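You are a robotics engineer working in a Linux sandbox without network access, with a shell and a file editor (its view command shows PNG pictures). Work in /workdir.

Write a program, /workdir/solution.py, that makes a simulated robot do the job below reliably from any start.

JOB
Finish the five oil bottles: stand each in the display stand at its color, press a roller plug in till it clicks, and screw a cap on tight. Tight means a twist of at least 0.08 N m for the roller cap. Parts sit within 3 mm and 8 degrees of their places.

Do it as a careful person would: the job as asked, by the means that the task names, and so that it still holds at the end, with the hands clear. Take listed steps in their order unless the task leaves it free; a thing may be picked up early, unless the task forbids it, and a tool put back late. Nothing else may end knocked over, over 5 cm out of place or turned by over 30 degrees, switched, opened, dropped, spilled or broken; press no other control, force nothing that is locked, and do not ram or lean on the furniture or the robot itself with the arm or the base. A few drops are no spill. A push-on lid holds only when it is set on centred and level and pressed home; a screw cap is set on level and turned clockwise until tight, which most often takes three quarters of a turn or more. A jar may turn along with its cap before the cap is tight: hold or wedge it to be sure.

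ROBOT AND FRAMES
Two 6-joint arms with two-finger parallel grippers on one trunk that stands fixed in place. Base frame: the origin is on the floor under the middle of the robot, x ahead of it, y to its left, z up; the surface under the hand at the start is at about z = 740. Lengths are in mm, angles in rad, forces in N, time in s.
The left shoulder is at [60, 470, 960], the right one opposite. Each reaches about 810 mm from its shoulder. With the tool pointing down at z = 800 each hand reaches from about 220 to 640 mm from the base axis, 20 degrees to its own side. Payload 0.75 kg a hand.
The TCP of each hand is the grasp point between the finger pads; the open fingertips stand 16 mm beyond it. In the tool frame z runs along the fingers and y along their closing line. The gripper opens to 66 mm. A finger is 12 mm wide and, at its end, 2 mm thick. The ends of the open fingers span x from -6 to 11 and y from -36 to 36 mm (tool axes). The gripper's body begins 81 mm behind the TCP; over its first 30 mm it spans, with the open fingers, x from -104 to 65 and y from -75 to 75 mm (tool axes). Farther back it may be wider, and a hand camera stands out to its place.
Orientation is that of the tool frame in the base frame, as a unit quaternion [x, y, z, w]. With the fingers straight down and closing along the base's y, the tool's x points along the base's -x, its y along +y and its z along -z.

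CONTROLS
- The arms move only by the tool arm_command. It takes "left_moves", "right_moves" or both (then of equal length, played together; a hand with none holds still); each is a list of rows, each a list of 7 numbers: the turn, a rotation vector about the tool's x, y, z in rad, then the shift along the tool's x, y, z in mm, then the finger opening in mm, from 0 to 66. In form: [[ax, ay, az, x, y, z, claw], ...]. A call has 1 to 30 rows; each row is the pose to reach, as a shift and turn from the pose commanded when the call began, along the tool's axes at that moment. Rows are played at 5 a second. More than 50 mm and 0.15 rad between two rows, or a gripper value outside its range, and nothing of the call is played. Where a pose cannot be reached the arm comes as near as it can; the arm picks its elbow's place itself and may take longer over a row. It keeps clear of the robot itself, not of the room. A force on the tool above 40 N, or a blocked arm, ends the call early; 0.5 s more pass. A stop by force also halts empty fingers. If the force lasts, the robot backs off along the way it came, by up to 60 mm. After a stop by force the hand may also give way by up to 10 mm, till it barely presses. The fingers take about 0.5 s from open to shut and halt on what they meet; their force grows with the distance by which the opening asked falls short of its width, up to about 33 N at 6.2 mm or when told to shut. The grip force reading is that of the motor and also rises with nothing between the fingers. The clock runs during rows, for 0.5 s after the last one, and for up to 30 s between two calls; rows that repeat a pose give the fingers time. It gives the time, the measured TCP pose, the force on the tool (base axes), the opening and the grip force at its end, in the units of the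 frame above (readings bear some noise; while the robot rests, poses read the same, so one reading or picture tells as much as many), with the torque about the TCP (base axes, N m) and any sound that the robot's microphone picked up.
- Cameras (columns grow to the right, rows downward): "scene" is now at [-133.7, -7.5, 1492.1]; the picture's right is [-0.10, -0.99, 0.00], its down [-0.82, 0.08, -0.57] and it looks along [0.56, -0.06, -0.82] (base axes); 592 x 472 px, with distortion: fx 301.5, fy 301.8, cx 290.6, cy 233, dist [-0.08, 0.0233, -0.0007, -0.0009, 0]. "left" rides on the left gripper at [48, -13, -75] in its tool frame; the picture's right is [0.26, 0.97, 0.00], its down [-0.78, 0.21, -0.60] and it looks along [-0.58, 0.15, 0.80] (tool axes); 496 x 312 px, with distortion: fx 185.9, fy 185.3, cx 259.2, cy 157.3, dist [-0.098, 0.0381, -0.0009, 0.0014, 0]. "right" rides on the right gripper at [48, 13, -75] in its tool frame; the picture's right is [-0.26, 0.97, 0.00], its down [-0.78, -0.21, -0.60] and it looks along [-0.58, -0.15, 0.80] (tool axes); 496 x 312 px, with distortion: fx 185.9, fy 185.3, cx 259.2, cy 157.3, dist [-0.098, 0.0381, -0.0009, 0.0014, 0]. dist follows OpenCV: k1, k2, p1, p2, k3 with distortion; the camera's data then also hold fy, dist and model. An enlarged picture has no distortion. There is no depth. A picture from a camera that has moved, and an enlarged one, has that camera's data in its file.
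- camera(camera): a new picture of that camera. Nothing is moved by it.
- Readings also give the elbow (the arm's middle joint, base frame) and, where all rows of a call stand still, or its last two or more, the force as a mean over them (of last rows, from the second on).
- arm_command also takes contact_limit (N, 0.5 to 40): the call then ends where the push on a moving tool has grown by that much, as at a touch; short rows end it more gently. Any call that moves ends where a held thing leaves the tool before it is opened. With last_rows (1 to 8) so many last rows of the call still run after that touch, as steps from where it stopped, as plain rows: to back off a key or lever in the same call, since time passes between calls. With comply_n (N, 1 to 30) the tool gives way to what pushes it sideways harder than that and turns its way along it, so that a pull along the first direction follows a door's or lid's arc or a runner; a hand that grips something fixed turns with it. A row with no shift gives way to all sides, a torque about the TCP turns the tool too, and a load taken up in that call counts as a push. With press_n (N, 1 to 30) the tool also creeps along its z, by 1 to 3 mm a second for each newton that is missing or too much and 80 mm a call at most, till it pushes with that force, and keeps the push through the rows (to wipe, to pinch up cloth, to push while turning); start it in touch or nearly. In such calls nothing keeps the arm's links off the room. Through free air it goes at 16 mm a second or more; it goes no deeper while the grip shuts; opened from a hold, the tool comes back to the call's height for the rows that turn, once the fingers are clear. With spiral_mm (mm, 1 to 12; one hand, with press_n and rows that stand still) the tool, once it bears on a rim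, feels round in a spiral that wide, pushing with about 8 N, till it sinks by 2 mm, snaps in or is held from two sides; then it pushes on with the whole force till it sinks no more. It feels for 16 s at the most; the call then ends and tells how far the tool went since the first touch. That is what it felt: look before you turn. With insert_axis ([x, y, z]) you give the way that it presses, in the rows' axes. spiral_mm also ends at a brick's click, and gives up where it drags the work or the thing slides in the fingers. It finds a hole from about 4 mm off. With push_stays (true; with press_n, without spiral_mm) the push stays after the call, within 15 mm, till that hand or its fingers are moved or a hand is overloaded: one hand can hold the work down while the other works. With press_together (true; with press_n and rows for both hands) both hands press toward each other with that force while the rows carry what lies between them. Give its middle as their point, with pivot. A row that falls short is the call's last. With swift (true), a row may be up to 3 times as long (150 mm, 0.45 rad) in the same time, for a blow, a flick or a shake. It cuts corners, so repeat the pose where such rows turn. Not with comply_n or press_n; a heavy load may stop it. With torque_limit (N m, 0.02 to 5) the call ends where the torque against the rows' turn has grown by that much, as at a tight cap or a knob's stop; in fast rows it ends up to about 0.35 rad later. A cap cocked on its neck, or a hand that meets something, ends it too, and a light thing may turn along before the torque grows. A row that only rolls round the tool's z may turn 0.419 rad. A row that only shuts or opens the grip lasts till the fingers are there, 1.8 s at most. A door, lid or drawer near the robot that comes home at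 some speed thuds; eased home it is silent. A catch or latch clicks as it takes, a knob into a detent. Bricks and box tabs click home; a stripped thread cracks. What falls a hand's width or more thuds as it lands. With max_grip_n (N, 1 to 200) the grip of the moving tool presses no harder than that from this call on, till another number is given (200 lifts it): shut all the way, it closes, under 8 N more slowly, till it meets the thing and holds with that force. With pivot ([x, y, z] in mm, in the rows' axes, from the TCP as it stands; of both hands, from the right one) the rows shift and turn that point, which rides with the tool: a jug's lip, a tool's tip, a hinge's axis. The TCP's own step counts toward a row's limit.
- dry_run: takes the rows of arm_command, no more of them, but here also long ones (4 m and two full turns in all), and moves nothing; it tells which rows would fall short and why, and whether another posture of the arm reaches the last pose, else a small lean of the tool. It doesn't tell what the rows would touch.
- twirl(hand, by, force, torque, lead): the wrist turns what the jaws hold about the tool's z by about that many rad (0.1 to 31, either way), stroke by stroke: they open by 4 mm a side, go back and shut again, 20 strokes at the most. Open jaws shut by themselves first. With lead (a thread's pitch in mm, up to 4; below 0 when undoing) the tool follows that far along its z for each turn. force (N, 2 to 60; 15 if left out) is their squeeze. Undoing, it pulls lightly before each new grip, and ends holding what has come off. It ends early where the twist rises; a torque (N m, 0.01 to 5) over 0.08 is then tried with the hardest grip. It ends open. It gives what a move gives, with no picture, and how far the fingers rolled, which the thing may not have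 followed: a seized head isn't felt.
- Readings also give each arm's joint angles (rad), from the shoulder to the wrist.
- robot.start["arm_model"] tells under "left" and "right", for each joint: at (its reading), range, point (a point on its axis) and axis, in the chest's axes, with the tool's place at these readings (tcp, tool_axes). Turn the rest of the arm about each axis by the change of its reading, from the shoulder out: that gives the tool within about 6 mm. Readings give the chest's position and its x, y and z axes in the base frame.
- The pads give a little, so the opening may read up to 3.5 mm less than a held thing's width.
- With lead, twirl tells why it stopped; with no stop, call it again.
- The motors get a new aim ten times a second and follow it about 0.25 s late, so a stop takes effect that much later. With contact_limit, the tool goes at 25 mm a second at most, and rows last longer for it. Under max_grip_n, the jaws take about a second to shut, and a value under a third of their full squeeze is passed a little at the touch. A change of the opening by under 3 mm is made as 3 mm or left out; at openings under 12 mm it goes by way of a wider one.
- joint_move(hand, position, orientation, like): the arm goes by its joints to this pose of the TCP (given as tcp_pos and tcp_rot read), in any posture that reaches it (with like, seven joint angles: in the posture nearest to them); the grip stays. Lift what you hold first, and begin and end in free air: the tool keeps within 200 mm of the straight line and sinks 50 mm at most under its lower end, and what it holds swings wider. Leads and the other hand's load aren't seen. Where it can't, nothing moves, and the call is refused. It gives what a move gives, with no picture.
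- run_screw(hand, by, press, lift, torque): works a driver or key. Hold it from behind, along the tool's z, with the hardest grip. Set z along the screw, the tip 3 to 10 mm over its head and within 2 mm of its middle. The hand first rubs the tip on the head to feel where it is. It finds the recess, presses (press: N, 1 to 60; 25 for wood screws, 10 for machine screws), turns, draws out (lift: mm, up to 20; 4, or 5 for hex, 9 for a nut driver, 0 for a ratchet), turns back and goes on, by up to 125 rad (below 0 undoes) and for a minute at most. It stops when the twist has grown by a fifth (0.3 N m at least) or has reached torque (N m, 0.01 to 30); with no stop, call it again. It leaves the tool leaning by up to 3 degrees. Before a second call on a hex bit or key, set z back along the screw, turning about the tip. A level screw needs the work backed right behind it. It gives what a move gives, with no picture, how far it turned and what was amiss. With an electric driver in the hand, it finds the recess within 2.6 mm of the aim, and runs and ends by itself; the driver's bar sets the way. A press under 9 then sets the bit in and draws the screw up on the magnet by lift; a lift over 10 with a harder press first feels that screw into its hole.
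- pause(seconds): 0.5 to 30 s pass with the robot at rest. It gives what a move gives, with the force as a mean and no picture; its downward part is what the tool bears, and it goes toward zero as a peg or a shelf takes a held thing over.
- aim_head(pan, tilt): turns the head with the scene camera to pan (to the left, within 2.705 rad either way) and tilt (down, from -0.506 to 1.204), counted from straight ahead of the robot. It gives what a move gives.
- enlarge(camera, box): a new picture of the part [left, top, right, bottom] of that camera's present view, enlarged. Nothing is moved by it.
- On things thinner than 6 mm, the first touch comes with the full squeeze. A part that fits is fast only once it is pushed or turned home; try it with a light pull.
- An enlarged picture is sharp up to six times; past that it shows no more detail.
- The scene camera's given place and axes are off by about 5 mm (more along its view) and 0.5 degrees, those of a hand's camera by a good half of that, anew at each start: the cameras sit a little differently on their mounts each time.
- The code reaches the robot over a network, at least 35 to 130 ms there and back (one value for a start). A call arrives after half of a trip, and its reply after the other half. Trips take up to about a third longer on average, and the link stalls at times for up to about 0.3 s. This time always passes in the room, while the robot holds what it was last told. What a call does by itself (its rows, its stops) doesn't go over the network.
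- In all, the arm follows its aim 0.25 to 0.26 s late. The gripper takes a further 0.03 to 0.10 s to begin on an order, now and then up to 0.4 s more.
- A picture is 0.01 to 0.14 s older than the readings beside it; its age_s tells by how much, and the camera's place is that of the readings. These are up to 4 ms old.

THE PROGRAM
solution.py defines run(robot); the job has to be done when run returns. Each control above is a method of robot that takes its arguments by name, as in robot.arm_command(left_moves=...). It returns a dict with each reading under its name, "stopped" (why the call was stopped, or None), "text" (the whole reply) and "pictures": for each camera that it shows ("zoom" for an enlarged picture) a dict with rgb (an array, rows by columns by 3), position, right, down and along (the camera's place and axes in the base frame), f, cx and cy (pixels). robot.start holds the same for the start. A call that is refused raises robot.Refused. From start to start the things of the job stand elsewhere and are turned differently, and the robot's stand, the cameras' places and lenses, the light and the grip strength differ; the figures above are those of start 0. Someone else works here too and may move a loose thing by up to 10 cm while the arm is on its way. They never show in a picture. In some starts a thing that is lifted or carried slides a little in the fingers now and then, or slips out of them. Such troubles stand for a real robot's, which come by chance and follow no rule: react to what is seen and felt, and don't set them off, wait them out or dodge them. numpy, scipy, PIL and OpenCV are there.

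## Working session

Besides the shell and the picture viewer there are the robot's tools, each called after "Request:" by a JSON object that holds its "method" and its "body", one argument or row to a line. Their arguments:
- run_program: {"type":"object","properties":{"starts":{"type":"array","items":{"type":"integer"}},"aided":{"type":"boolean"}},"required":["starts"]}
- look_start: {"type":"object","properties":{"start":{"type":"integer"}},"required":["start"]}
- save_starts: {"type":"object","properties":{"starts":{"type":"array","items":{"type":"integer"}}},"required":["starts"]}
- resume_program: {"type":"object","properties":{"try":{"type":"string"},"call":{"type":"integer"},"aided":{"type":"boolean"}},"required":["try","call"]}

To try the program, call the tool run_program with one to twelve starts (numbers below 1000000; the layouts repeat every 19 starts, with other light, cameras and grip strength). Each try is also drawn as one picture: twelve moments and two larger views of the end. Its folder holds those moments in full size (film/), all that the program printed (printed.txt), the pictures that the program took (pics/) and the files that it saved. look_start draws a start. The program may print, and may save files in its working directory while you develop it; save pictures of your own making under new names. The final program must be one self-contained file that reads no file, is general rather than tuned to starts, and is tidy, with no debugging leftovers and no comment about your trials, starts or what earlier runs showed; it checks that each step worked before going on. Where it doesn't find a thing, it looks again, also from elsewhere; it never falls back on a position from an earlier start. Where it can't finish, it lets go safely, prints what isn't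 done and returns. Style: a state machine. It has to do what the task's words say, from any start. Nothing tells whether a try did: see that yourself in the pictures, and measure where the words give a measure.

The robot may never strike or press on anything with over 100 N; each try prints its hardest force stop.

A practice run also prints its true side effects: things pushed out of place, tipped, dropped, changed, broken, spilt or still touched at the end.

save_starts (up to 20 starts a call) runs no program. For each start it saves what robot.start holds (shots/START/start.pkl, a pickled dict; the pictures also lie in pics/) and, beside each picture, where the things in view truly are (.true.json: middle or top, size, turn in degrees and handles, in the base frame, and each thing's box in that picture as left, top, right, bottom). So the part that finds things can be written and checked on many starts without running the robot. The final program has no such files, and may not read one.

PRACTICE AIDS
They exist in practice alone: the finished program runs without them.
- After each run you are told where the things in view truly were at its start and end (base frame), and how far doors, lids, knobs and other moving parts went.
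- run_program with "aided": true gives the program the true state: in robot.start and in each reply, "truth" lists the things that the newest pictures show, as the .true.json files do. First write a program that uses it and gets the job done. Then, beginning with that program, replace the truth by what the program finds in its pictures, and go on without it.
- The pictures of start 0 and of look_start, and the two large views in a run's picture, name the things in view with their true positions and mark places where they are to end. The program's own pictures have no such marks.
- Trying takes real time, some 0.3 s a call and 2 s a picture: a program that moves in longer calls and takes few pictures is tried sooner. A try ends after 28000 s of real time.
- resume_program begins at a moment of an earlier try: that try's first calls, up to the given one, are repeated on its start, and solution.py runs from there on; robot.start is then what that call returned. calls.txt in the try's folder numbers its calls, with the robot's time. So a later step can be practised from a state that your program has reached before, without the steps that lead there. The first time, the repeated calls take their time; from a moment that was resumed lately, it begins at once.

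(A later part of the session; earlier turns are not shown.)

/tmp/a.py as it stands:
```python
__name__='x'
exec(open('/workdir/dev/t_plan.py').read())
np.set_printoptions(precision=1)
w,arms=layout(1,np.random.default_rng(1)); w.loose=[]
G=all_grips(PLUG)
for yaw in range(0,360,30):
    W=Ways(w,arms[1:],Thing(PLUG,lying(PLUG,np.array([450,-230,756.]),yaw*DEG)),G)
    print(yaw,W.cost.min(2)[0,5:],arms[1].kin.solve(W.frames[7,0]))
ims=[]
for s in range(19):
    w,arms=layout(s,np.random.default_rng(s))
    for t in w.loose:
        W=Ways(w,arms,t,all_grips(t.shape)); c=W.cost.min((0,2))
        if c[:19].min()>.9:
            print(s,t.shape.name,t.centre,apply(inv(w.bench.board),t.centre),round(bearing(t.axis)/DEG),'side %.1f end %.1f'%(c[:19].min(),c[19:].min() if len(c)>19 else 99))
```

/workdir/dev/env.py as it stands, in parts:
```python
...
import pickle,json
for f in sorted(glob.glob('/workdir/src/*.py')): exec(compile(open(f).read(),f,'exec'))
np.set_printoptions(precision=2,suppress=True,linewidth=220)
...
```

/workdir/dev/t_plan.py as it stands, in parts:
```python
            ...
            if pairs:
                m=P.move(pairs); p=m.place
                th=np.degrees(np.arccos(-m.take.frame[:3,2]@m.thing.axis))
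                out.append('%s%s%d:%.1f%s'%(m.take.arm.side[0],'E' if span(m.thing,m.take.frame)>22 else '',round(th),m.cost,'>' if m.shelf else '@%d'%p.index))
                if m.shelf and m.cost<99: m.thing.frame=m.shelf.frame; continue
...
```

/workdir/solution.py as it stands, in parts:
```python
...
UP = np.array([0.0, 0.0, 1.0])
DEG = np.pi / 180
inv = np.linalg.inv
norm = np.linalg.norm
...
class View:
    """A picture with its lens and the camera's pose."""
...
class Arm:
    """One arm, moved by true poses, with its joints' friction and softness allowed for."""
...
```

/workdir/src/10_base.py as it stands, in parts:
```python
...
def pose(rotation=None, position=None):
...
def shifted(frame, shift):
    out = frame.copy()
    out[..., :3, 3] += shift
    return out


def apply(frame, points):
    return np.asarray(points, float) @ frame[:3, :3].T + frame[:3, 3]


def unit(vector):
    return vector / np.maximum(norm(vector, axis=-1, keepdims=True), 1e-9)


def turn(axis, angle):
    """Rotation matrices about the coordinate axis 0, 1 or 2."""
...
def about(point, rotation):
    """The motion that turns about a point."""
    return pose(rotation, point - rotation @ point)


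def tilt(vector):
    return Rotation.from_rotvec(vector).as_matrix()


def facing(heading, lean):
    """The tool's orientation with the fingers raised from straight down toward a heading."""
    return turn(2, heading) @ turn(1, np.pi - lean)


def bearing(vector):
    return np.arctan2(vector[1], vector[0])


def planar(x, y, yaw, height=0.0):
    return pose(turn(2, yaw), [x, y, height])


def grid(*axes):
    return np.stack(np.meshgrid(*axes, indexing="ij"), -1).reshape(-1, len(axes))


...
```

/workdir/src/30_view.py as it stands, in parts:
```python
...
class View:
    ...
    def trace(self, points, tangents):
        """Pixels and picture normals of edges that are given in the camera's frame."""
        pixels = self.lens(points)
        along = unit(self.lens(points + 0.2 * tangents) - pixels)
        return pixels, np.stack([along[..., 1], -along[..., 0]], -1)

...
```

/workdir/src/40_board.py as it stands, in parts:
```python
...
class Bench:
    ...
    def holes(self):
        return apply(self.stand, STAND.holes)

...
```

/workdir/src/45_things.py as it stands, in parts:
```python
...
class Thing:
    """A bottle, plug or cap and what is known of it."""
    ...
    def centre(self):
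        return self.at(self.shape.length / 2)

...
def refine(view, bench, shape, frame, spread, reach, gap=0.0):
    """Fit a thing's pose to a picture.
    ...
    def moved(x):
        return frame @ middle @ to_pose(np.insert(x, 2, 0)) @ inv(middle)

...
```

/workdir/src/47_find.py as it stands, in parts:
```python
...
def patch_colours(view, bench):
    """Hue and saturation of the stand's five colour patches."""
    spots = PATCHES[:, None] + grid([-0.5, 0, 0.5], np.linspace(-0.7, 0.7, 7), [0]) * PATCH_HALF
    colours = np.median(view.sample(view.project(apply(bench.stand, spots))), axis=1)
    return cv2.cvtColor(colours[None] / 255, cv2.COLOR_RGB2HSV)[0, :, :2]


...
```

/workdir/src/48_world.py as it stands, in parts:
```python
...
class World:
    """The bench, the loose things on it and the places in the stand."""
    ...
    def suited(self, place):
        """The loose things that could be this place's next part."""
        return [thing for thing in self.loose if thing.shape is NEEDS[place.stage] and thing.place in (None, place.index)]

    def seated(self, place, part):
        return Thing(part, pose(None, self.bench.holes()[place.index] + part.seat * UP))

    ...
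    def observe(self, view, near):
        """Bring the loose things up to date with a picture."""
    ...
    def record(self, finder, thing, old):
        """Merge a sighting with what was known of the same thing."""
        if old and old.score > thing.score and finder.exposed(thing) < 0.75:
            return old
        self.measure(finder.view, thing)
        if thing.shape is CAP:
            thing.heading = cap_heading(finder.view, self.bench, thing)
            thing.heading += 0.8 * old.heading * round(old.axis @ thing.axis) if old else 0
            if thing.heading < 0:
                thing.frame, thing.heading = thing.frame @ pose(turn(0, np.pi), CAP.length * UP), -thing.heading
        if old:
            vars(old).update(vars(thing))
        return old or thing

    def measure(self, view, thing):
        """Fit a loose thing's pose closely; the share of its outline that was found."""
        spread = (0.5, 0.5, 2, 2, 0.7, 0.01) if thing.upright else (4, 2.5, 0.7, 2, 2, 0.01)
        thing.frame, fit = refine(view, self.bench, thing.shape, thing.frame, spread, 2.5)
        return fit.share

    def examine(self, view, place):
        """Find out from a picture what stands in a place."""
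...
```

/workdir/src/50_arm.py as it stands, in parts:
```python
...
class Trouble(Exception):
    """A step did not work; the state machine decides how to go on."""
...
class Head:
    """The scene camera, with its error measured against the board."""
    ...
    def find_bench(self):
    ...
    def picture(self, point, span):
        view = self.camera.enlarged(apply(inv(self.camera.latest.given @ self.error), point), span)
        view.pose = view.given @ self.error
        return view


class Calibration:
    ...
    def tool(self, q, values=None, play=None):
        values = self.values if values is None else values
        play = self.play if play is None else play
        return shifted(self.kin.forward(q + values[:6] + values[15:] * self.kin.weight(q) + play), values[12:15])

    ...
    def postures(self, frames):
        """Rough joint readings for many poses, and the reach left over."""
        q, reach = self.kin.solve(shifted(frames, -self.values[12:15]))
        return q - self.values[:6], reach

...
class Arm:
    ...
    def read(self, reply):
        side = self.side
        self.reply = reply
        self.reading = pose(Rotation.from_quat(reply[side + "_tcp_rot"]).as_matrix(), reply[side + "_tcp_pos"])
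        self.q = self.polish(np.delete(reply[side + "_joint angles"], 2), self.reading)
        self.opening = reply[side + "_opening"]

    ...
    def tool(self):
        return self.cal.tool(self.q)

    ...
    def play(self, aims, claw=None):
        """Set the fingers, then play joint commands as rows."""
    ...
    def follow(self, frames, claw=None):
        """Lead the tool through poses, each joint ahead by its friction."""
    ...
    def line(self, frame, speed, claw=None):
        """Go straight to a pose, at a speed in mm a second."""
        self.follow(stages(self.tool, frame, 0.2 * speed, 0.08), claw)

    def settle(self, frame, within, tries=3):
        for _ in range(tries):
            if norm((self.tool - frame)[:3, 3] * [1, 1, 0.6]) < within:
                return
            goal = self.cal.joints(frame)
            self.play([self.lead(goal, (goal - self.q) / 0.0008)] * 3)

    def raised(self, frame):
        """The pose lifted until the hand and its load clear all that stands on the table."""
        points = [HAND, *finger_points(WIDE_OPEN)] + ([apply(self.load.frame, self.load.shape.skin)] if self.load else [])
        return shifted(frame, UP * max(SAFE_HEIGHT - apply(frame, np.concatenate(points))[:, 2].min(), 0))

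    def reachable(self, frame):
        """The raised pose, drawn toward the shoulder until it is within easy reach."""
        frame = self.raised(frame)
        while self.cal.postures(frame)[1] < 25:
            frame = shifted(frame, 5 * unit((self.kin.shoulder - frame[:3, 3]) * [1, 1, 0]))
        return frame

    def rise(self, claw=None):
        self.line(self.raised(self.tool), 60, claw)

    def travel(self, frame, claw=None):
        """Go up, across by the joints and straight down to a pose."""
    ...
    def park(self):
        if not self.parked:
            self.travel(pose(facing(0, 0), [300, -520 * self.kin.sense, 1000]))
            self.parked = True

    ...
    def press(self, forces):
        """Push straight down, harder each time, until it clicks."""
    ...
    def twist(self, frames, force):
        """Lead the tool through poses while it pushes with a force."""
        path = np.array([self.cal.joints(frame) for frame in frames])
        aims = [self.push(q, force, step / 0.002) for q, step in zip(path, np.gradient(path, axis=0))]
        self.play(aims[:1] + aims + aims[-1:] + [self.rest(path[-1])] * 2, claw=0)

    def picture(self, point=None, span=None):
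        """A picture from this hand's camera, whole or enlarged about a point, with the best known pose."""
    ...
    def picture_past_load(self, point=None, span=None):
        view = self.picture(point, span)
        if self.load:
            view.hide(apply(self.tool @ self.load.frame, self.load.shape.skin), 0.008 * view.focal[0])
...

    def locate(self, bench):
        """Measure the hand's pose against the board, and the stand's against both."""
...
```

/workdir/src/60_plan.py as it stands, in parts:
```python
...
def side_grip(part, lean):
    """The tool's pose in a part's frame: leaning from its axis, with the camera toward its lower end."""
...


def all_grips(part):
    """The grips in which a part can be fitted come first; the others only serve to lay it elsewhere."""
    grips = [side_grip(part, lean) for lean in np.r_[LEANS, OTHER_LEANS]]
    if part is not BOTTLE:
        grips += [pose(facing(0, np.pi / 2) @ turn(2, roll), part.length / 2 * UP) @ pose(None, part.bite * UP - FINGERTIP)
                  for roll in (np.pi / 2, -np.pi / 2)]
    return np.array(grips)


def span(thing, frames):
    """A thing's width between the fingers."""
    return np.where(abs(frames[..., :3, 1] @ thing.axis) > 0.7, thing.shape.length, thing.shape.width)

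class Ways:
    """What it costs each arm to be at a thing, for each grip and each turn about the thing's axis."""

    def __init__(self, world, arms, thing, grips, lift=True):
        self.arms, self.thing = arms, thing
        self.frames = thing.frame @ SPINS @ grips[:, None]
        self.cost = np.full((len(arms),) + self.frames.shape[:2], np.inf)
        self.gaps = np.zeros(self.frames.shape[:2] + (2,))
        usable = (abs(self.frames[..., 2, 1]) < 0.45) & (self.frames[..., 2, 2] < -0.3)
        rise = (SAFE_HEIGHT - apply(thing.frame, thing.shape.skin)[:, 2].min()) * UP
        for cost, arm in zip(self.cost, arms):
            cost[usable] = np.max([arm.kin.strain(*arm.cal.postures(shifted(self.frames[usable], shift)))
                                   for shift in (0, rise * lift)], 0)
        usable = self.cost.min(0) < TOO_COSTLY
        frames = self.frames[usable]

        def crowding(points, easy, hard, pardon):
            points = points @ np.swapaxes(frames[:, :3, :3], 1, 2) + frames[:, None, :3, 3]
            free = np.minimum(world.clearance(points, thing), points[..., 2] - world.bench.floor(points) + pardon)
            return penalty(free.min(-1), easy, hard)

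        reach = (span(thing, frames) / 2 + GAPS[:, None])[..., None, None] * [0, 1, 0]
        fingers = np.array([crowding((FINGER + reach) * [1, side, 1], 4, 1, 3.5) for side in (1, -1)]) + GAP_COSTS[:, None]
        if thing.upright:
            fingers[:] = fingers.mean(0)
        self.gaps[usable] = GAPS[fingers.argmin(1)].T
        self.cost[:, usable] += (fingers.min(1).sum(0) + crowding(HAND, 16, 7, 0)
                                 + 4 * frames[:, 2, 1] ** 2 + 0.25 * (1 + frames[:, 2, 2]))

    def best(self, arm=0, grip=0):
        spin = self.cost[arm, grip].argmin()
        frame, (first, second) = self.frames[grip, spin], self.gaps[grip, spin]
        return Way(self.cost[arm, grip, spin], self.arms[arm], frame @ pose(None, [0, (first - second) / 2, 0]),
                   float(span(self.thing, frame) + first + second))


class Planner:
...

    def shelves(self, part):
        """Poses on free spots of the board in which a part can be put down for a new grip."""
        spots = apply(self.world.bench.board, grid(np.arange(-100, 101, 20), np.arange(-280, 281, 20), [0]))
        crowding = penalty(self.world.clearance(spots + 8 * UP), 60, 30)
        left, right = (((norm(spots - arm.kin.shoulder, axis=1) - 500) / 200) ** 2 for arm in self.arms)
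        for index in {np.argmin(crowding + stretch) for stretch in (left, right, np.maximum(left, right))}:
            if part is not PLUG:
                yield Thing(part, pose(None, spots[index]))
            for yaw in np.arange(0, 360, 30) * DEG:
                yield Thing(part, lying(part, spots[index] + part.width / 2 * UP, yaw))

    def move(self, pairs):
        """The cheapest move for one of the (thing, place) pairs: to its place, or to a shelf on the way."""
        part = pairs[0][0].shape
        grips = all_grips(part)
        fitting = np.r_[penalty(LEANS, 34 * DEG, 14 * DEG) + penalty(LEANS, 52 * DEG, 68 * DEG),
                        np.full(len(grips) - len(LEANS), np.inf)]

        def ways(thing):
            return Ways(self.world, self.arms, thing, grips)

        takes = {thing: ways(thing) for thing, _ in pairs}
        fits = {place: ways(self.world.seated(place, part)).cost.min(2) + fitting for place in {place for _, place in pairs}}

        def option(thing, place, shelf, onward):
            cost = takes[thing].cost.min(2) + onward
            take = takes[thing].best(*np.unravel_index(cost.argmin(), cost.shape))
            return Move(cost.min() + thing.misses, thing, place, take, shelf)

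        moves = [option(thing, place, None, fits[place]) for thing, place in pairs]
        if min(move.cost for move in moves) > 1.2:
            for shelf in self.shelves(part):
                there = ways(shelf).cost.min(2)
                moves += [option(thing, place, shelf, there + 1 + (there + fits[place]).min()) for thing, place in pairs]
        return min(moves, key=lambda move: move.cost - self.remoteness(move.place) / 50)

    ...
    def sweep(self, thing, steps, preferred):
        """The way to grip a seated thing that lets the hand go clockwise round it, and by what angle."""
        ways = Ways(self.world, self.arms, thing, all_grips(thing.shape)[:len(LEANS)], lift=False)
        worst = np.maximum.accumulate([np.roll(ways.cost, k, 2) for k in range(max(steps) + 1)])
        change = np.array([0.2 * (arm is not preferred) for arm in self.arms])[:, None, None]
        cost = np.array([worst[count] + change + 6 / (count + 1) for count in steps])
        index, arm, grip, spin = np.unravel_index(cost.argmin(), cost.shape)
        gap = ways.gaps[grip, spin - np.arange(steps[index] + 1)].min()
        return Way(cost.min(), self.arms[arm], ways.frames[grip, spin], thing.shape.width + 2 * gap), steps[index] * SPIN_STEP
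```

```bash
cd /workdir && cat > dev/ed.py <<'E'
def sub(f,a,b):
    import glob
    f=glob.glob('/workdir/src/'+f+'*.py')[0] if '/' not in f else f
    s=open(f).read(); assert s.count(a)==1,(f,a,s.count(a)); open(f,'w').write(s.replace(a,b))
def between(f,a,b,new):
    import glob
    f=glob.glob('/workdir/src/'+f+'*.py')[0] if '/' not in f else f
    s=open(f).read(); assert s.count(a)==1,(f,a,s.count(a)); i=s.index(a); j=s.index(b,i+1) if b else len(s); open(f,'w').write(s[:i]+new+s[j:])
E
python3 - <<'E'
exec(open('/workdir/dev/ed.py').read())
between('60','def all_grips','class Ways','''def all_grips(part):
    """Grips and their costs. Those in which a part can be fitted come first; the rest only serve to lay it elsewhere."""
    grips = [(side_grip(part, lean), 0.0) for lean in np.r_[LEANS, OTHER_LEANS]]
    if part is not BOTTLE:
        grips += [(pose(facing(0, np.pi / 2) @ turn(2, skew), part.mark * UP) @ pose(None, [aside, 0, part.bite] - FINGERTIP),
                   0.1 + 0.8 * abs(np.sin(skew)) + 0.1 * abs(aside))
                  for skew, aside in grid(np.arange(0, 360, 30) * DEG, (-3.5, 0, 3.5))]
    return map(np.array, zip(*grips))


''')
sub('60','''        self.arms, self.thing = arms, thing
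''','''        self.arms = arms
''')
sub('60','self.gaps = np.zeros','self.spans = np.zeros')
between('60','        reach = (span(','        if thing.upright','''        across = frames[:, :3, 1] @ apply(thing.frame, thing.shape.skin).T + inv(frames)[:, 1, 3:]
        spans = np.array([across.max(1), -across.min(1)])
        fingers = np.array([crowding((FINGER + (span + GAPS[:, None])[..., None, None] * [0, 1, 0]) * [1, side, 1], 4, 1, 3.5)
                            for span, side in zip(spans, (1, -1))]) + GAP_COSTS[:, None]
''')
sub('60','self.gaps[usable] = GAPS[fingers.argmin(1)].T','self.spans[usable] = (spans + GAPS[fingers.argmin(1)]).T')
sub('60','self.gaps[grip, spin]\n','self.spans[grip, spin]\n')
sub('60',''',
                   float(span(self.thing, frame) + first + second))''',', first + second)')
sub('60','grips = all_grips(part)','grips, risks = all_grips(part)')
sub('60','cost.min(2) + onward','cost.min(2) + risks + onward')
sub('60','all_grips(thing.shape)[:len(LEANS)]','np.array([side_grip(thing.shape, lean) for lean in LEANS])')
sub('60','gap = ways.gaps[grip, spin - np.arange(steps[index] + 1)].min()','opening = ways.spans[grip, spin - np.arange(steps[index] + 1)].sum(1).min()')
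sub('60','thing.shape.width + 2 * gap','opening')
sub('/workdir/dev/t_plan.py',"'E' if span(m.thing,m.take.frame)>22 else ''","['','k','K','E'][round(np.arcsin(min(1,abs(m.take.frame[:3,1]@m.thing.axis)))/DEG/30)]")
E
python3 /tmp/a.py | tail -15
cat > src/70_job.py <<'E'


# ------------------------------------------------------- the state machine

class Job:
    """Each state is a method that does one step, checks it and returns the next state."""

    TRIES = 14              # moves for one part of one place
    SETBACKS = 60
    PRESSES = (3, 6, 9, 12, 15, 18, 21)
    PITCH = 3.0
    WEDGE_STROKES = 3

    def __init__(self, robot):
        self.robot, self.head = robot, Head(robot)
        self.arms = [Arm(robot, "left"), Arm(robot, "right")]
        self.arm = self.arms[0]
        self.world = self.bench = self.planner = self.move = self.place = self.goal = self.way = None
        self.searches = self.setbacks = self.reviews = 0

    def run(self):
        state = self.prepare
        while state:
            try:
                state = state()
            except (Trouble, self.robot.Refused) as trouble:
                print(f"{state.__name__}: {trouble}")
                self.setbacks += 1
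                state = self.recover if self.world and self.setbacks < self.SETBACKS else self.finish

    # ---- getting to know the bench

    def prepare(self):
        for arm in self.arms:
            arm.park()
        self.bench = self.head.find_bench()
        if not self.bench:
            raise Trouble("the board with the stand is not to be seen")
        self.world = World(self.bench, patch_colours(self.head.picture(self.bench.holes()[2], 280), self.bench))
        self.planner = Planner(self.world, self.arms)
        return self.calibrate

    def calibrate(self):
        """Let each hand see the board from several postures."""
        for arm in self.arms:
            self.use(arm)
            side = arm.kin.sense
            for x, y, z, heading, lean, roll in CALIBRATION_POSES:
                rotation = facing(side * heading * DEG, lean * DEG) @ turn(2, side * roll * DEG)
                arm.travel(arm.reachable(self.bench.board @ pose(rotation, [x, side * y, z])), 40)
                arm.locate(self.bench)
        return self.survey

    def survey(self):
        """Look over the whole table with the head's camera."""
        self.use(None)
        for spot in apply(self.bench.board, grid((-130, 90), (345, 115, -115, -345), [10])):
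            self.world.observe(self.head.picture(spot, 290), spot)
        return self.choose

    def search(self):
        """Look with the hands, first where the head cannot see."""
        side = 1 if NEEDS[self.place.stage] is BOTTLE else -1
        for spot in apply(self.bench.board, grid((-150, -10, 130), side * np.array([210, 350, 70, -70, -210, -350]), [0])):
            arm = self.use(min(self.arms, key=lambda arm: norm(spot - arm.kin.shoulder)))
            stand_off = [max(spot[0], ROBOT_PLATE.high[0] + 70), spot[1] - 50 * arm.kin.sense, 0]
            arm.travel(arm.reachable(pose(facing(arm.kin.sense * np.pi / 2, 0), stand_off)), WIDE_OPEN)
            self.look(spot)
            if self.world.suited(self.place):
                break
        return self.choose

    # ---- fetching a part

    def choose(self):
        """Decide what comes next: all bottles, then all plugs, then all caps."""
        places = [place for place in self.world.places if place.stage < TIGHT and place.tries[NEEDS[place.stage]] < self.TRIES]
        if not places:
            return self.review
        part = NEEDS[min(place.stage for place in places)]
        places = sorted((place for place in places if NEEDS[place.stage] is part), key=self.planner.remoteness, reverse=True)
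        self.place = places[0]
        if self.place.stage in (PLUG_SET, CAP_SET):
            self.place.tries[part] += 1
            return self.press_home if part is PLUG else self.screw
        pairs = [(thing, place) for place in places[:5 if part is BOTTLE else 1] for thing in self.world.suited(place)]
        self.move = self.planner.move(pairs) if pairs else None
        if self.move and self.move.cost < TOO_COSTLY:
            self.place, self.searches = self.move.place, 0
            self.place.tries[part] += 1
            return self.approach
        self.searches += 1
        if self.searches > 2:
            print(f"no {part.name} within reach is left for place {self.place.index + 1}")
            self.place.tries[part], self.searches = self.TRIES, 0
            return self.choose
        return self.survey if self.searches == 1 else self.search

    def approach(self):
        """Look at the part from close above: it may have been moved."""
        thing, arm = self.move.thing, self.use(self.move.take.arm)
        above = arm.raised(self.move.take.frame)
        back = above[:3, 2] / above[2, 2] * (above - self.move.take.frame)[2, 3] * [1, 1, 0]
        arm.travel(arm.reachable(shifted(above, back / max(norm(back) / 90, 1))), WIDE_OPEN)
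        self.look(thing.centre)
        if thing not in self.world.loose:
            self.world.observe(arm.picture(), thing.centre)
            return self.choose
        for end in (1, -1):
            if thing.shape is CAP and thing.heading < 0.25:
                aside = thing.centre + 70 * end * thing.axis * np.sign(thing.axis @ (arm.kin.shoulder - thing.centre))
                arm.travel(arm.reachable(pose(facing(bearing(end * (thing.centre - aside)), 0), aside)))
                self.look(thing.centre)
        if thing not in self.world.suited(self.place):
            return self.choose
        self.move = self.planner.move([(thing, self.place)], arm)
        return self.grasp if self.move.take.arm is arm and self.move.cost < TOO_COSTLY else self.choose

    def grasp(self):
        arm, thing, (_, _, frame, opening) = self.arm, self.move.thing, self.move.take
        grip = inv(thing.frame) @ frame
        arm.travel(shifted(frame, 42 * UP), opening + 6)
        arm.locate(self.bench)
        if self.world.measure(arm.picture(thing.centre, thing.shape.length + 35), thing) < 0.45:
            thing.misses += 1
            return self.choose
        frame = thing.frame @ grip
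        arm.line(shifted(frame, 14 * UP), 50, opening)
        arm.settle(shifted(frame, 14 * UP), 1.5)
        arm.line(frame, 25)
        arm.settle(frame, 1.0, 2)
        arm.play([], 0)
        if not thing.shape.width - 3.5 < arm.opening < opening - 1.5:
            thing.misses += 1
            raise Trouble(f"the fingers missed the {thing.shape.name}")
        self.world.loose.remove(thing)
        arm.load = Thing(thing.shape, between_pads(inv(arm.tool) @ thing.frame))
        arm.rise()
        return self.carry

    def carry(self):
        """See how the part sits in the fingers and bring it over its goal."""
        arm, part = self.arm, self.arm.load.shape
        self.goal = self.move.shelf or self.world.seated(self.place, part)
        self.check_load(measure=self.goal.upright)
        self.goal, self.way = self.planner.put(arm, [self.goal])
        if self.way.cost > TOO_COSTLY:
            raise Trouble(f"the {part.name} sits badly in the fingers")
        if self.move.shelf:
            return self.put_down
        arm.travel(shifted(self.way.frame, (part.rim - part.seat + 12) * UP))
        return self.insert

    def put_down(self):
        arm, thing = self.arm, self.move.thing
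        arm.travel(shifted(self.way.frame, 12 * UP))
        self.check_load(measure=False)
        arm.line(shifted(self.way.frame, -0.5 * UP), 20)
        self.release()
        thing.frame = self.goal.frame
        self.world.loose.append(thing)
        return self.choose

    def insert(self):
        """Line the part up with its seat by sight and lower it; where it lands on the rim, try a little aside."""
        arm, part = self.arm, self.arm.load.shape
        for aside in INSERT_OFFSETS:
            self.check_load(measure=True)
            for _ in range(3):
                frame = self.fitted(self.seat() + turn(2, bearing(arm.tool[:3, 2])) @ aside)
                over = shifted(frame, (part.rim - part.seat + 3.5) * UP)
                if norm((over @ arm.load.frame - arm.tool @ arm.load.frame)[:3, 3] * [1, 1, 0.2]) < 0.7:
                    break
                arm.line(over, 20)
                arm.settle(over, 0.6, 2)
            arm.line(shifted(frame, max(part.rim - part.seat - 8, 0) * (part is BOTTLE) * UP), 15)
            if part is PLUG:
                home = arm.press(self.PRESSES)
            else:
                home = (arm.tool - frame)[2, 3] < (16 if part is BOTTLE else 3)
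            if home:
                if part is BOTTLE:
                    arm.line(shifted(arm.tool, (frame - arm.tool)[2, 3] * UP), 20)
                self.release()
                return self.check
            arm.line(shifted(frame, (part.rim - part.seat + 10) * UP), 30)
        raise Trouble(f"the {part.name} would not go in")

    # ---- finishing a part

    def check(self):
        self.inspect(self.place)
        return self.choose

    def press_home(self):
        """Grip a plug that stands loose in its neck and press again."""
        self.way, _ = self.planner.sweep(self.topmost(PLUG), [0], self.arm)
        self.come_to(self.way)
        self.arm.play([], 0)
        self.arm.press(self.PRESSES + (24, 27))
        self.release()
        return self.check

    def screw(self):
        """Run the cap down its thread stroke by stroke, pressing so that the bottle stays still."""
        if self.place.gap < 0.9:
            return self.tighten
        cap = self.topmost(CAP)
        self.way, angle = self.planner.sweep(cap, range(3, 23), self.arm)
        self.come_to(self.way)
        arc = self.arc(cap, angle)
        for stroke in range(int(np.ceil(self.place.gap / self.PITCH * 2 * np.pi / angle))):
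            self.stroke(arc, arc, -6 * UP, first=not stroke)
        self.release()
        return self.check

    def tighten(self):
        """Cant the bottle so that it wedges in its hole, and turn the cap until the fingers slide on it."""
        cap = self.topmost(CAP)
        self.way, angle = self.planner.sweep(cap, range(3, 6), self.arm)
        self.come_to(self.way)
        arc = self.arc(cap, angle)
        aside = arc[len(arc) // 2][:3, 1] * self.arm.kin.sense
        hinge, foot = np.cross(UP, aside) * DEG, self.place.bottle.at(BOTTLE.rim / 2)
        cants = [about(foot, tilt(6 * share * hinge)) @ about(cap.at(25), tilt(4 * share * hinge)) for share in np.linspace(0, 1, 5)]
        path = [cant @ arc[0] for cant in cants] + [cants[-1] @ frame for frame in arc] + [cant @ arc[-1] for cant in cants[::-1]]
        for stroke in range(self.WEDGE_STROKES):
            self.stroke(arc, path, -11 * UP + 2 * aside, first=not stroke)
        self.release()
        self.place.stage = TIGHT
        return self.check

    # ---- ending

    def review(self):
        """Look at every place once more."""
        before = [place.stage for place in self.world.places]
        for place in self.world.places:
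            self.inspect(place)
        self.reviews += 1
        return self.finish if before == [place.stage for place in self.world.places] or self.reviews > 2 else self.choose

    def recover(self):
        """Get the hand free, putting down what it still holds, and look again."""
        arm = self.arm
        if arm.load and arm.claw == 0 and arm.opening > 5:
            arm.rise()
            self.goal, self.way = self.planner.put(arm, self.planner.shelves(arm.load.shape))
            return self.put_down
        arm.load = None
        arm.rise(min(max(arm.claw, arm.opening + 8), WIDE_OPEN))
        if self.place:
            self.inspect(self.place)
        return self.survey

    def finish(self):
        for arm in self.arms:
            try:
                arm.park()
            except (Trouble, self.robot.Refused) as trouble:
                print(f"finish: {trouble}")
        left = [f"place {place.index + 1} {LEFT_TO_DO[place.stage]}" for place in self.world.places
                if place.stage < TIGHT] if self.world else ["nothing was begun"]
        print("Not done: " + "; ".join(left) if left else "All five bottles stand at their colours, plugged and capped.")

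    # ---- steps that the states share

    def use(self, arm):
        """Only one arm at a time is over the table."""
        for other in self.arms:
            if other is not arm:
                other.park()
        self.arm = arm or self.arm
        return arm

    def look(self, spot):
        self.arm.locate(self.bench)
        self.world.observe(self.arm.picture(spot, 170), spot)

    def inspect(self, place):
        """Look at a place from the front and note how far it has got."""
        hole = self.bench.holes()[place.index]
        arm = self.use(min(self.arms, key=lambda arm: norm(hole - arm.kin.shoulder) - 200 * (arm is self.arm)))
        heading = np.clip(bearing(hole - arm.kin.shoulder), -25 * DEG, 25 * DEG)
        arm.travel(arm.reachable(pose(facing(heading, 30 * DEG), hole - 40 * turn(2, heading)[:, 0])), WIDE_OPEN)
        arm.locate(self.bench)
        self.world.examine(arm.picture(hole + 52 * UP, 85), place)

    def check_load(self, measure):
        arm, load = self.arm, self.arm.load
        if arm.opening < load.shape.width - 4.5:
            raise Trouble(f"the {load.shape.name} slipped out of the fingers")
        if measure:
            view = arm.picture(apply(arm.tool, load.centre), load.shape.length + 14)
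            frame, fit = refine(view, self.bench, load.shape, arm.tool @ load.frame, (0.7, 4, 1.5, 0.6, 1.5, 0.01), 3)
            if fit.share < 0.4:
                raise Trouble(f"the {load.shape.name} does not sit in the fingers as expected")
            load.frame = inv(arm.tool) @ frame

    def seat(self):
        """Where the held part's lower end belongs, as this hand sees it."""
        arm, bottle, part = self.arm, self.place.bottle, self.arm.load.shape
        arm.locate(self.bench)
        if part is BOTTLE:
            return self.bench.holes()[self.place.index]
        view = arm.picture_past_load(bottle.at(part.rim - 14), 50)
        frame, fit = refine(view, self.bench, bottle.shape, bottle.frame, (0.5, 0.5, 1.2, 1.2, 0.6, 0.01), 2.5)
        if fit.share > 0.4:
            bottle.frame = frame
        return bottle.at(part.seat)

    def fitted(self, seat):
        """The tool pose nearest to the present one in which the held part stands upright on a point."""
        held = self.arm.tool @ self.arm.load.frame
        return shifted(about(held[:3, 3], tilt(np.cross(held[:3, 2], UP))) @ self.arm.tool, seat - held[:3, 3])

    def release(self):
        self.arm.load = None
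        self.arm.rise(self.way.opening)

    def topmost(self, part):
        """The plug or cap on the present place's bottle, half way to its home."""
        bottle = self.place.bottle
        return Thing(part, pose(None, bottle.at(bottle.shape.length - part.length + self.place.gap / 2)))

    def come_to(self, way):
        if way.cost > TOO_COSTLY:
            raise Trouble("no hand can get at the bottle")
        arm = self.use(way.arm)
        arm.travel(shifted(way.frame, 25 * UP), way.opening)
        arm.locate(self.bench)
        arm.line(way.frame, 30)

    def arc(self, thing, angle):
        """Tool poses that go clockwise round a thing."""
        return [about(thing.centre, turn(2, -step)) @ self.way.frame for step in np.linspace(0, angle, int(angle / 0.12) + 3)]

    def stroke(self, arc, path, force, first):
        if not first:
            self.arm.follow(arc[::-1], self.way.opening)
        self.arm.settle(arc[0], 1.2, 2)
        self.arm.twist(path, force)
        if self.arm.opening < CAP.width - 4.5:
            raise Trouble("the fingers lost the cap")


CALIBRATION_POSES = ((-70, -120, 180, 0, 0, 0), (-70, -120, 150, 0, 0, 70), (-60, -100, 150, 0, 0, -70), (-80, -60, 150, 20, 20, 0),
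                     (-90, -60, 150, 70, 25, 0), (-100, -200, 140, 60, 15, 0), (-60, -40, 130, 40, 35, 0))
INSERT_OFFSETS = np.array([(0, 0, 0), (0, 0, 0), (1.3, 0, 0), (-1.3, 0, 0), (0, 1.3, 0), (0, -1.3, 0), (2.5, 0, 0), (-2.5, 0, 0)])


def between_pads(frame):
    """A thing's pose in the tool frame once the pads have shut on its sides and centred it."""
    if abs(frame[1, 2]) > 0.3:
        return frame
    axis, across = unit(frame[:3, 2] * [1, 0, 1]), np.array([0.0, 1.0, 0.0])
    return pose(np.c_[np.cross(across, axis), across, axis], frame[:3, 3] * [1, 0, 1])


def run(robot):
    Job(robot).run()
E
python3 - <<'E'
exec(open('/workdir/dev/ed.py').read())
sub('60','def move(self, pairs):','def move(self, pairs, preferred):')
sub('60','+ risks + onward','+ risks + onward + self.change(preferred)')
sub('60','''        change = np.array([0.2 * (arm is not preferred) for arm in self.arms])[:, None, None]
''','')
sub('60','worst[count] + change +','worst[count] + self.change(preferred)[..., None] +')
sub('60','''    def shelves(''','''    def change(self, preferred):
        """The cost of changing arms."""
        return np.array([[0.15 * (arm is not preferred)] for arm in self.arms])

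    def shelves(''')
sub('70','self.planner.move(pairs)','self.planner.move(pairs, self.arm)')
sub('/workdir/dev/t_plan.py','P.move(pairs)','P.move(pairs,None)')
sub('48','''        if old:
            vars(old).update(vars(thing))
''','''        if old:
            vars(old).update(vars(thing), misses=old.misses)
''')
E
```

```text
Traceback (most recent call last):
  File "/tmp/a.py", line 7, in <module>
    W=Ways(w,arms[1:],Thing(PLUG,lying(PLUG,np.array([450,-230,756.]),yaw*DEG)),G)
  File "/workdir/src/60_plan.py", line 37, in __init__
    self.frames = thing.frame @ SPINS @ grips[:, None]
                                        ~~~~~^^^^^^^^^
TypeError: 'map' object is not subscriptable
```

```bash
cd /workdir && sed -i 's/^G=all_grips(PLUG)/G,_=all_grips(PLUG)/; s/W=Ways(w,arms,t,all_grips(t.shape)); c=W.cost.min((0,2))/G,r=all_grips(t.shape); W=Ways(w,arms,t,G); c=W.cost.min((0,2))+r/' /tmp/a.py && python3 /tmp/a.py | grep side
cat > dev/trace.py <<'E'
import pickle, time, traceback, io, base64, zlib
np.set_printoptions(precision=1,suppress=True,linewidth=220,floatmode='fixed')
OUT=open('out.txt','w')
RB=[None]
def P(*a): print('%4d'%RB[0].n,*a,file=OUT,flush=True)
_SH={'BOTTLE':BOTTLE,'PLUG':PLUG,'CAP':CAP,'PLUGGED':PLUGGED,'CAPPED':CAPPED}
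def shname(s): return [k for k,v in _SH.items() if v is s][0]
class Pk(pickle.Pickler):
    def persistent_id(self,o):
        if isinstance(o,Shape): return shname(o)
        if isinstance(o,type) and globals().get(o.__name__) is o and o is not Rotation: return o.__name__
        if o is RB[0]: return 'ROBOT'
class Up(pickle.Unpickler):
    def persistent_load(self,k): return RB[0] if k=='ROBOT' else globals()[k]
def dumps(o):
    f=io.BytesIO(); Pk(f).dump(o); return zlib.compress(f.getvalue())
def loads(b): return Up(io.BytesIO(zlib.decompress(b))).load()
View.__getstate__=lambda s:{k:v for k,v in vars(s).items() if k!='image'}
class Logged:
    def __init__(self, robot):
        self._r=robot; self.start=robot.start; self.Refused=robot.Refused; self.n=0; self.truth=[]; self.t=0
        self._f=open('log.pkl','wb'); self._put('start',{},robot.start)
    def _put(self,name,kw,r):
        d={k:v for k,v in r.items() if k!='pictures'}
        d['pictures']={c:{k:v for k,v in p.items() if k!='rgb'} for c,p in r.get('pictures',{}).items()}
        pickle.dump((self.n,name,kw,d),self._f); self._f.flush()
    def note(self,tag,**kw):
        pickle.dump((self.n,'note:'+tag,dumps(kw),{}),self._f); self._f.flush()
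    def __getattr__(self,name):
        def call(**kw):
            self.n+=1
            try: r=getattr(self._r,name)(**kw)
            except self.Refused as e:
                self._put(name,kw,{'refused':str(e)}); raise
            if r.get('pictures'): self.truth=r.get('truth',[])
            self.t=r.get('time_s',self.t)
            if name=='arm_command':
                x=' | '.join(l for l in r['text'].split('\n') if not l.startswith(('left_','right_','chest','head','time_s','truth')))
                if x.strip(): P('      !',x[:260])
            self._put(name,kw,r); return r
        return call
def err(shape,frame,gap=0):
    part={PLUGGED:BOTTLE,CAPPED:BOTTLE}.get(shape,shape); c=Thing(part,frame).centre
    ts=[t for t in RB[0].truth if t['name'].endswith(part.name)]
    if not ts or not J[0].bench or OFF[0] is None: return ''
    c=apply(OFF[0],c); t=min(ts,key=lambda t:norm(c-t['centre']))
    return 'err %s tilt %d/%.0f'%(c-t['centre'],t['tilt'],np.arccos(np.clip(frame[2,2],-1,1))/DEG)
J=[None]; OFF=[None]
def wrapm(cls,name,after,before=None):
    f=getattr(cls,name)
    def g(*a,**k):
        if before: before(*a,**k)
        r=f(*a,**k); after(r,*a,**k); return r
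    g.__name__=name; setattr(cls,name,g)
wrapm(View,'__init__',lambda r,s,p:setattr(s,'n',RB[0].n if RB[0] else 0))
def desc(t): return '%s%s %d,%d%s %.2f%s'%(t.shape.name[0],'' if t.place is None else t.place,*t.centre[:2],'S' if t.axis[2]>.7 else 'U' if t.upright else 'L%d'%(bearing(t.axis)/DEG),t.score,'/%.1f'%t.heading if t.shape is CAP else '')
def _ob(w,v,near,*a): RB[0].note('observe',world=w,view=v,near=near); w._was={t:desc(t) for t in w.loose}
def _oa(r,w,v,near,*a):
    was=w._was; del w._was
    P('   obs',*[('=' if t in was else '+')+desc(t)+';' for t in w.loose if was.get(t)!=desc(t)],*['-'+d+';' for t,d in was.items() if t not in w.loose])
def install():
    global refine
    wrapm(World,'observe',_oa,_ob)
    wrapm(World,'examine',lambda r,w,v,p:P('   examine',p.index,'stage',p.stage,'gap %.1f'%p.gap,stack(w,p)),lambda w,v,p:RB[0].note('examine',world=w,view=v,index=p.index))
    _refine=refine
    def refine(view,bench,shape,frame,spread,reach,*a,**k):
        import sys
        F,fit=_refine(view,bench,shape,frame,spread,reach,*a,**k); who=sys._getframe(1).f_code.co_name
        if who=='measure': who=sys._getframe(2).f_code.co_name
        if who in('grasp','check_load','seat'):
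            RB[0].note(who,view=view,bench=bench,shape=shape,frame=frame,result=F,spread=spread,reach=reach)
            P('   fit',who,'share %.2f/%d'%(fit.share,fit.matches),fit.values[:2]/DEG,fit.values[2:5],err(shape,F))
        return F,fit
    wrapm(Arm,'locate',lambda r,a,b:None if r else P('   no locate'),lambda a,b:RB[0].note('locate',arm=a,bench=b) if len(a.cal.sightings)<8 else None)
    wrapm(Arm,'press',lambda r,a,*f:P('   press',r,'sank %s'%((a.tool-a._t0)[:3,3]),'steps',RB[0].n-a._n0-1),lambda a,*f:vars(a).update(_t0=a.tool,_n0=RB[0].n))
    wrapm(Arm,'line',lambda r,a,F,sp,*c:P('      line',(a.tool-F)[:3,3]) if sp<26 else None)
    for name in [k for k in STATES if hasattr(Job,k)]:
        def mk(name,f):
            def g(j):
                RB[0].note('state',name=name,job=j,off=OFF[0]) if name not in('choose',) else None
                x=''
                if name in('approach','grasp'):
                    m=j.move; x='%s -> %s %s cost %.1f lean %.0f skew %.0f open %.0f'%(desc(m.thing),'shelf '+desc(m.shelf) if m.shelf else m.place.index,m.take.arm.side,m.cost,np.arccos(-m.take.frame[:3,2]@m.thing.axis)/DEG,np.arcsin(np.clip(m.take.frame[:3,1]@m.thing.axis,-1,1))/DEG,m.take.opening)
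                if name=='carry': x='opening %.1f'%j.arm.opening
                if name!='choose': P(name.upper(),'t%d'%RB[0].t,x)
                if STOP and STOP(j,name): return None
                try: r=f(j)
                except (Trouble,RB[0].Refused) as e: P('TROUBLE',e); raise
                if name=='prepare':
                    ts=[t for t in RB[0].truth if 'stand' in t['name']]
                    if ts: OFF[0]=planar(ts[0]['centre'][0]-45,ts[0]['centre'][1],0,749)@inv(j.bench.board)
                    P('   board',j.bench.board[:3,3],[p.colour[0].round() for p in j.world.places])
                if name=='calibrate': [P('   cal',len(a.cal.sightings),a.cal.values[:6]/DEG,a.cal.values[9:15]) for a in j.arms]
                if name in('screw','tighten'): P('   by',j.arm.side,'lean %.0f cost %.1f open %.0f'%(np.arccos(-j.way.frame[2,2])/DEG,j.way.cost,j.way.opening))
                return r
            g.__name__=name; return g
        setattr(Job,name,mk(name,getattr(Job,name)))
def stack(w,p):
    if OFF[0] is None: return ''
    h=apply(OFF[0],w.bench.holes()[p.index]); ts={t['name'].split()[-1]:t for t in RB[0].truth if norm(h[:2]-t['centre'][:2])<15 or 'stand' in t['name']}
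    return ' '.join('%s %s t%d'%(k,(np.array(t['centre'])-(0 if k=='stand' else h*[1,1,0])),t['tilt']) for k,t in ts.items())+(' rel %d'%((ts['cap']['yaw']-ts['bottle']['yaw']+180)%360-180) if 'cap' in ts and 'bottle' in ts else '')
STATES='prepare calibrate survey search choose approach grasp carry put_down insert check press_home screw tighten review recover finish'.split()
STOP=None; RESUME=None
def run(robot):
    RB[0]=robot=Logged(robot); install(); t0=time.process_time()
    try:
        if RESUME:
            d=loads(base64.b64decode(RESUME)); j=J[0]=d['job']; OFF[0]=d['off']
            j.prepare=getattr(j,d['name']); st=j.prepare
            def first():
                del j.prepare; return st
            j.prepare=first; j.run()
        else:
            J[0]=Job(robot); J[0].run()
    except Exception: P(traceback.format_exc()); raise
    P('END',[p.stage for p in J[0].world.places],'t%d cpu %d'%(robot.t,time.process_time()-t0))
E
cat > build.sh <<'E'
#!/bin/bash
# build.sh [final | "python line appended to the traced build"]
cd /workdir
if [ "$1" = final ]; then cat src/*.py > solution.py; else cat src/*.py dev/trace.py > solution.py; echo "$1" >> solution.py; fi
python3 -m py_compile solution.py && wc -l solution.py
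E
chmod +x build.sh; ./build.sh "STOP=lambda j,name: RB[0].n>330"
```

```text
0 cap [ 659. -132.  759.] [ 122. -122.   10.] -26 side 5.6 end 2.4
0 cap [ 661. -201.  759.] [ 124. -191.   10.] -55 side 3.5 end 1.0
1 plug [370. -64. 756.] [-67. -54.   7.] -155 side 2.1 end 0.5
1 plug [ 327. -191.  756.] [-110. -181.    7.] -111 side 5.7 end 1.2
4 plug [ 224. -180.  756.] [-113.  -70.    7.] -108 side 4.0 end 0.8
6 plug [333. -85. 747.] [-154.  -75.   -2.] -48 side 1.3 end 0.3
6 plug [ 431. -226.  756.] [ -56. -216.    7.] -136 side 4.9 end 0.8
7 plug [ 329. -393.  756.] [-108. -283.    7.] 85 side 12.7 end 0.8
8 plug [ 335. -239.  747.] [-152. -129.   -2.] 83 side 1.0 end 0.8
8 cap [ 434. -326.  759.] [ -53. -216.   10.] 91 side 2.2 end 0.9
9 plug [ 323. -125.  756.] [-64. -65.   7.] 123 side 8.7 end 0.8
10 plug [324. -76. 756.] [-113.  -66.    7.] 56 side 1.3 end 0.8
12 plug [ 425. -318.  756.] [ -62. -158.    7.] 82 side 12.7 end 1.5
12 plug [ 430. -380.  756.] [ -57. -220.    7.] -124 side 8.1 end 1.1
12 plug [ 431. -412.  756.] [ -56. -252.    7.] 134 side 5.1 end 1.2
17 plug [ 384. -284.  756.] [ -53. -224.    7.] -149 side 1.2 end 0.4
1809 solution.py
```

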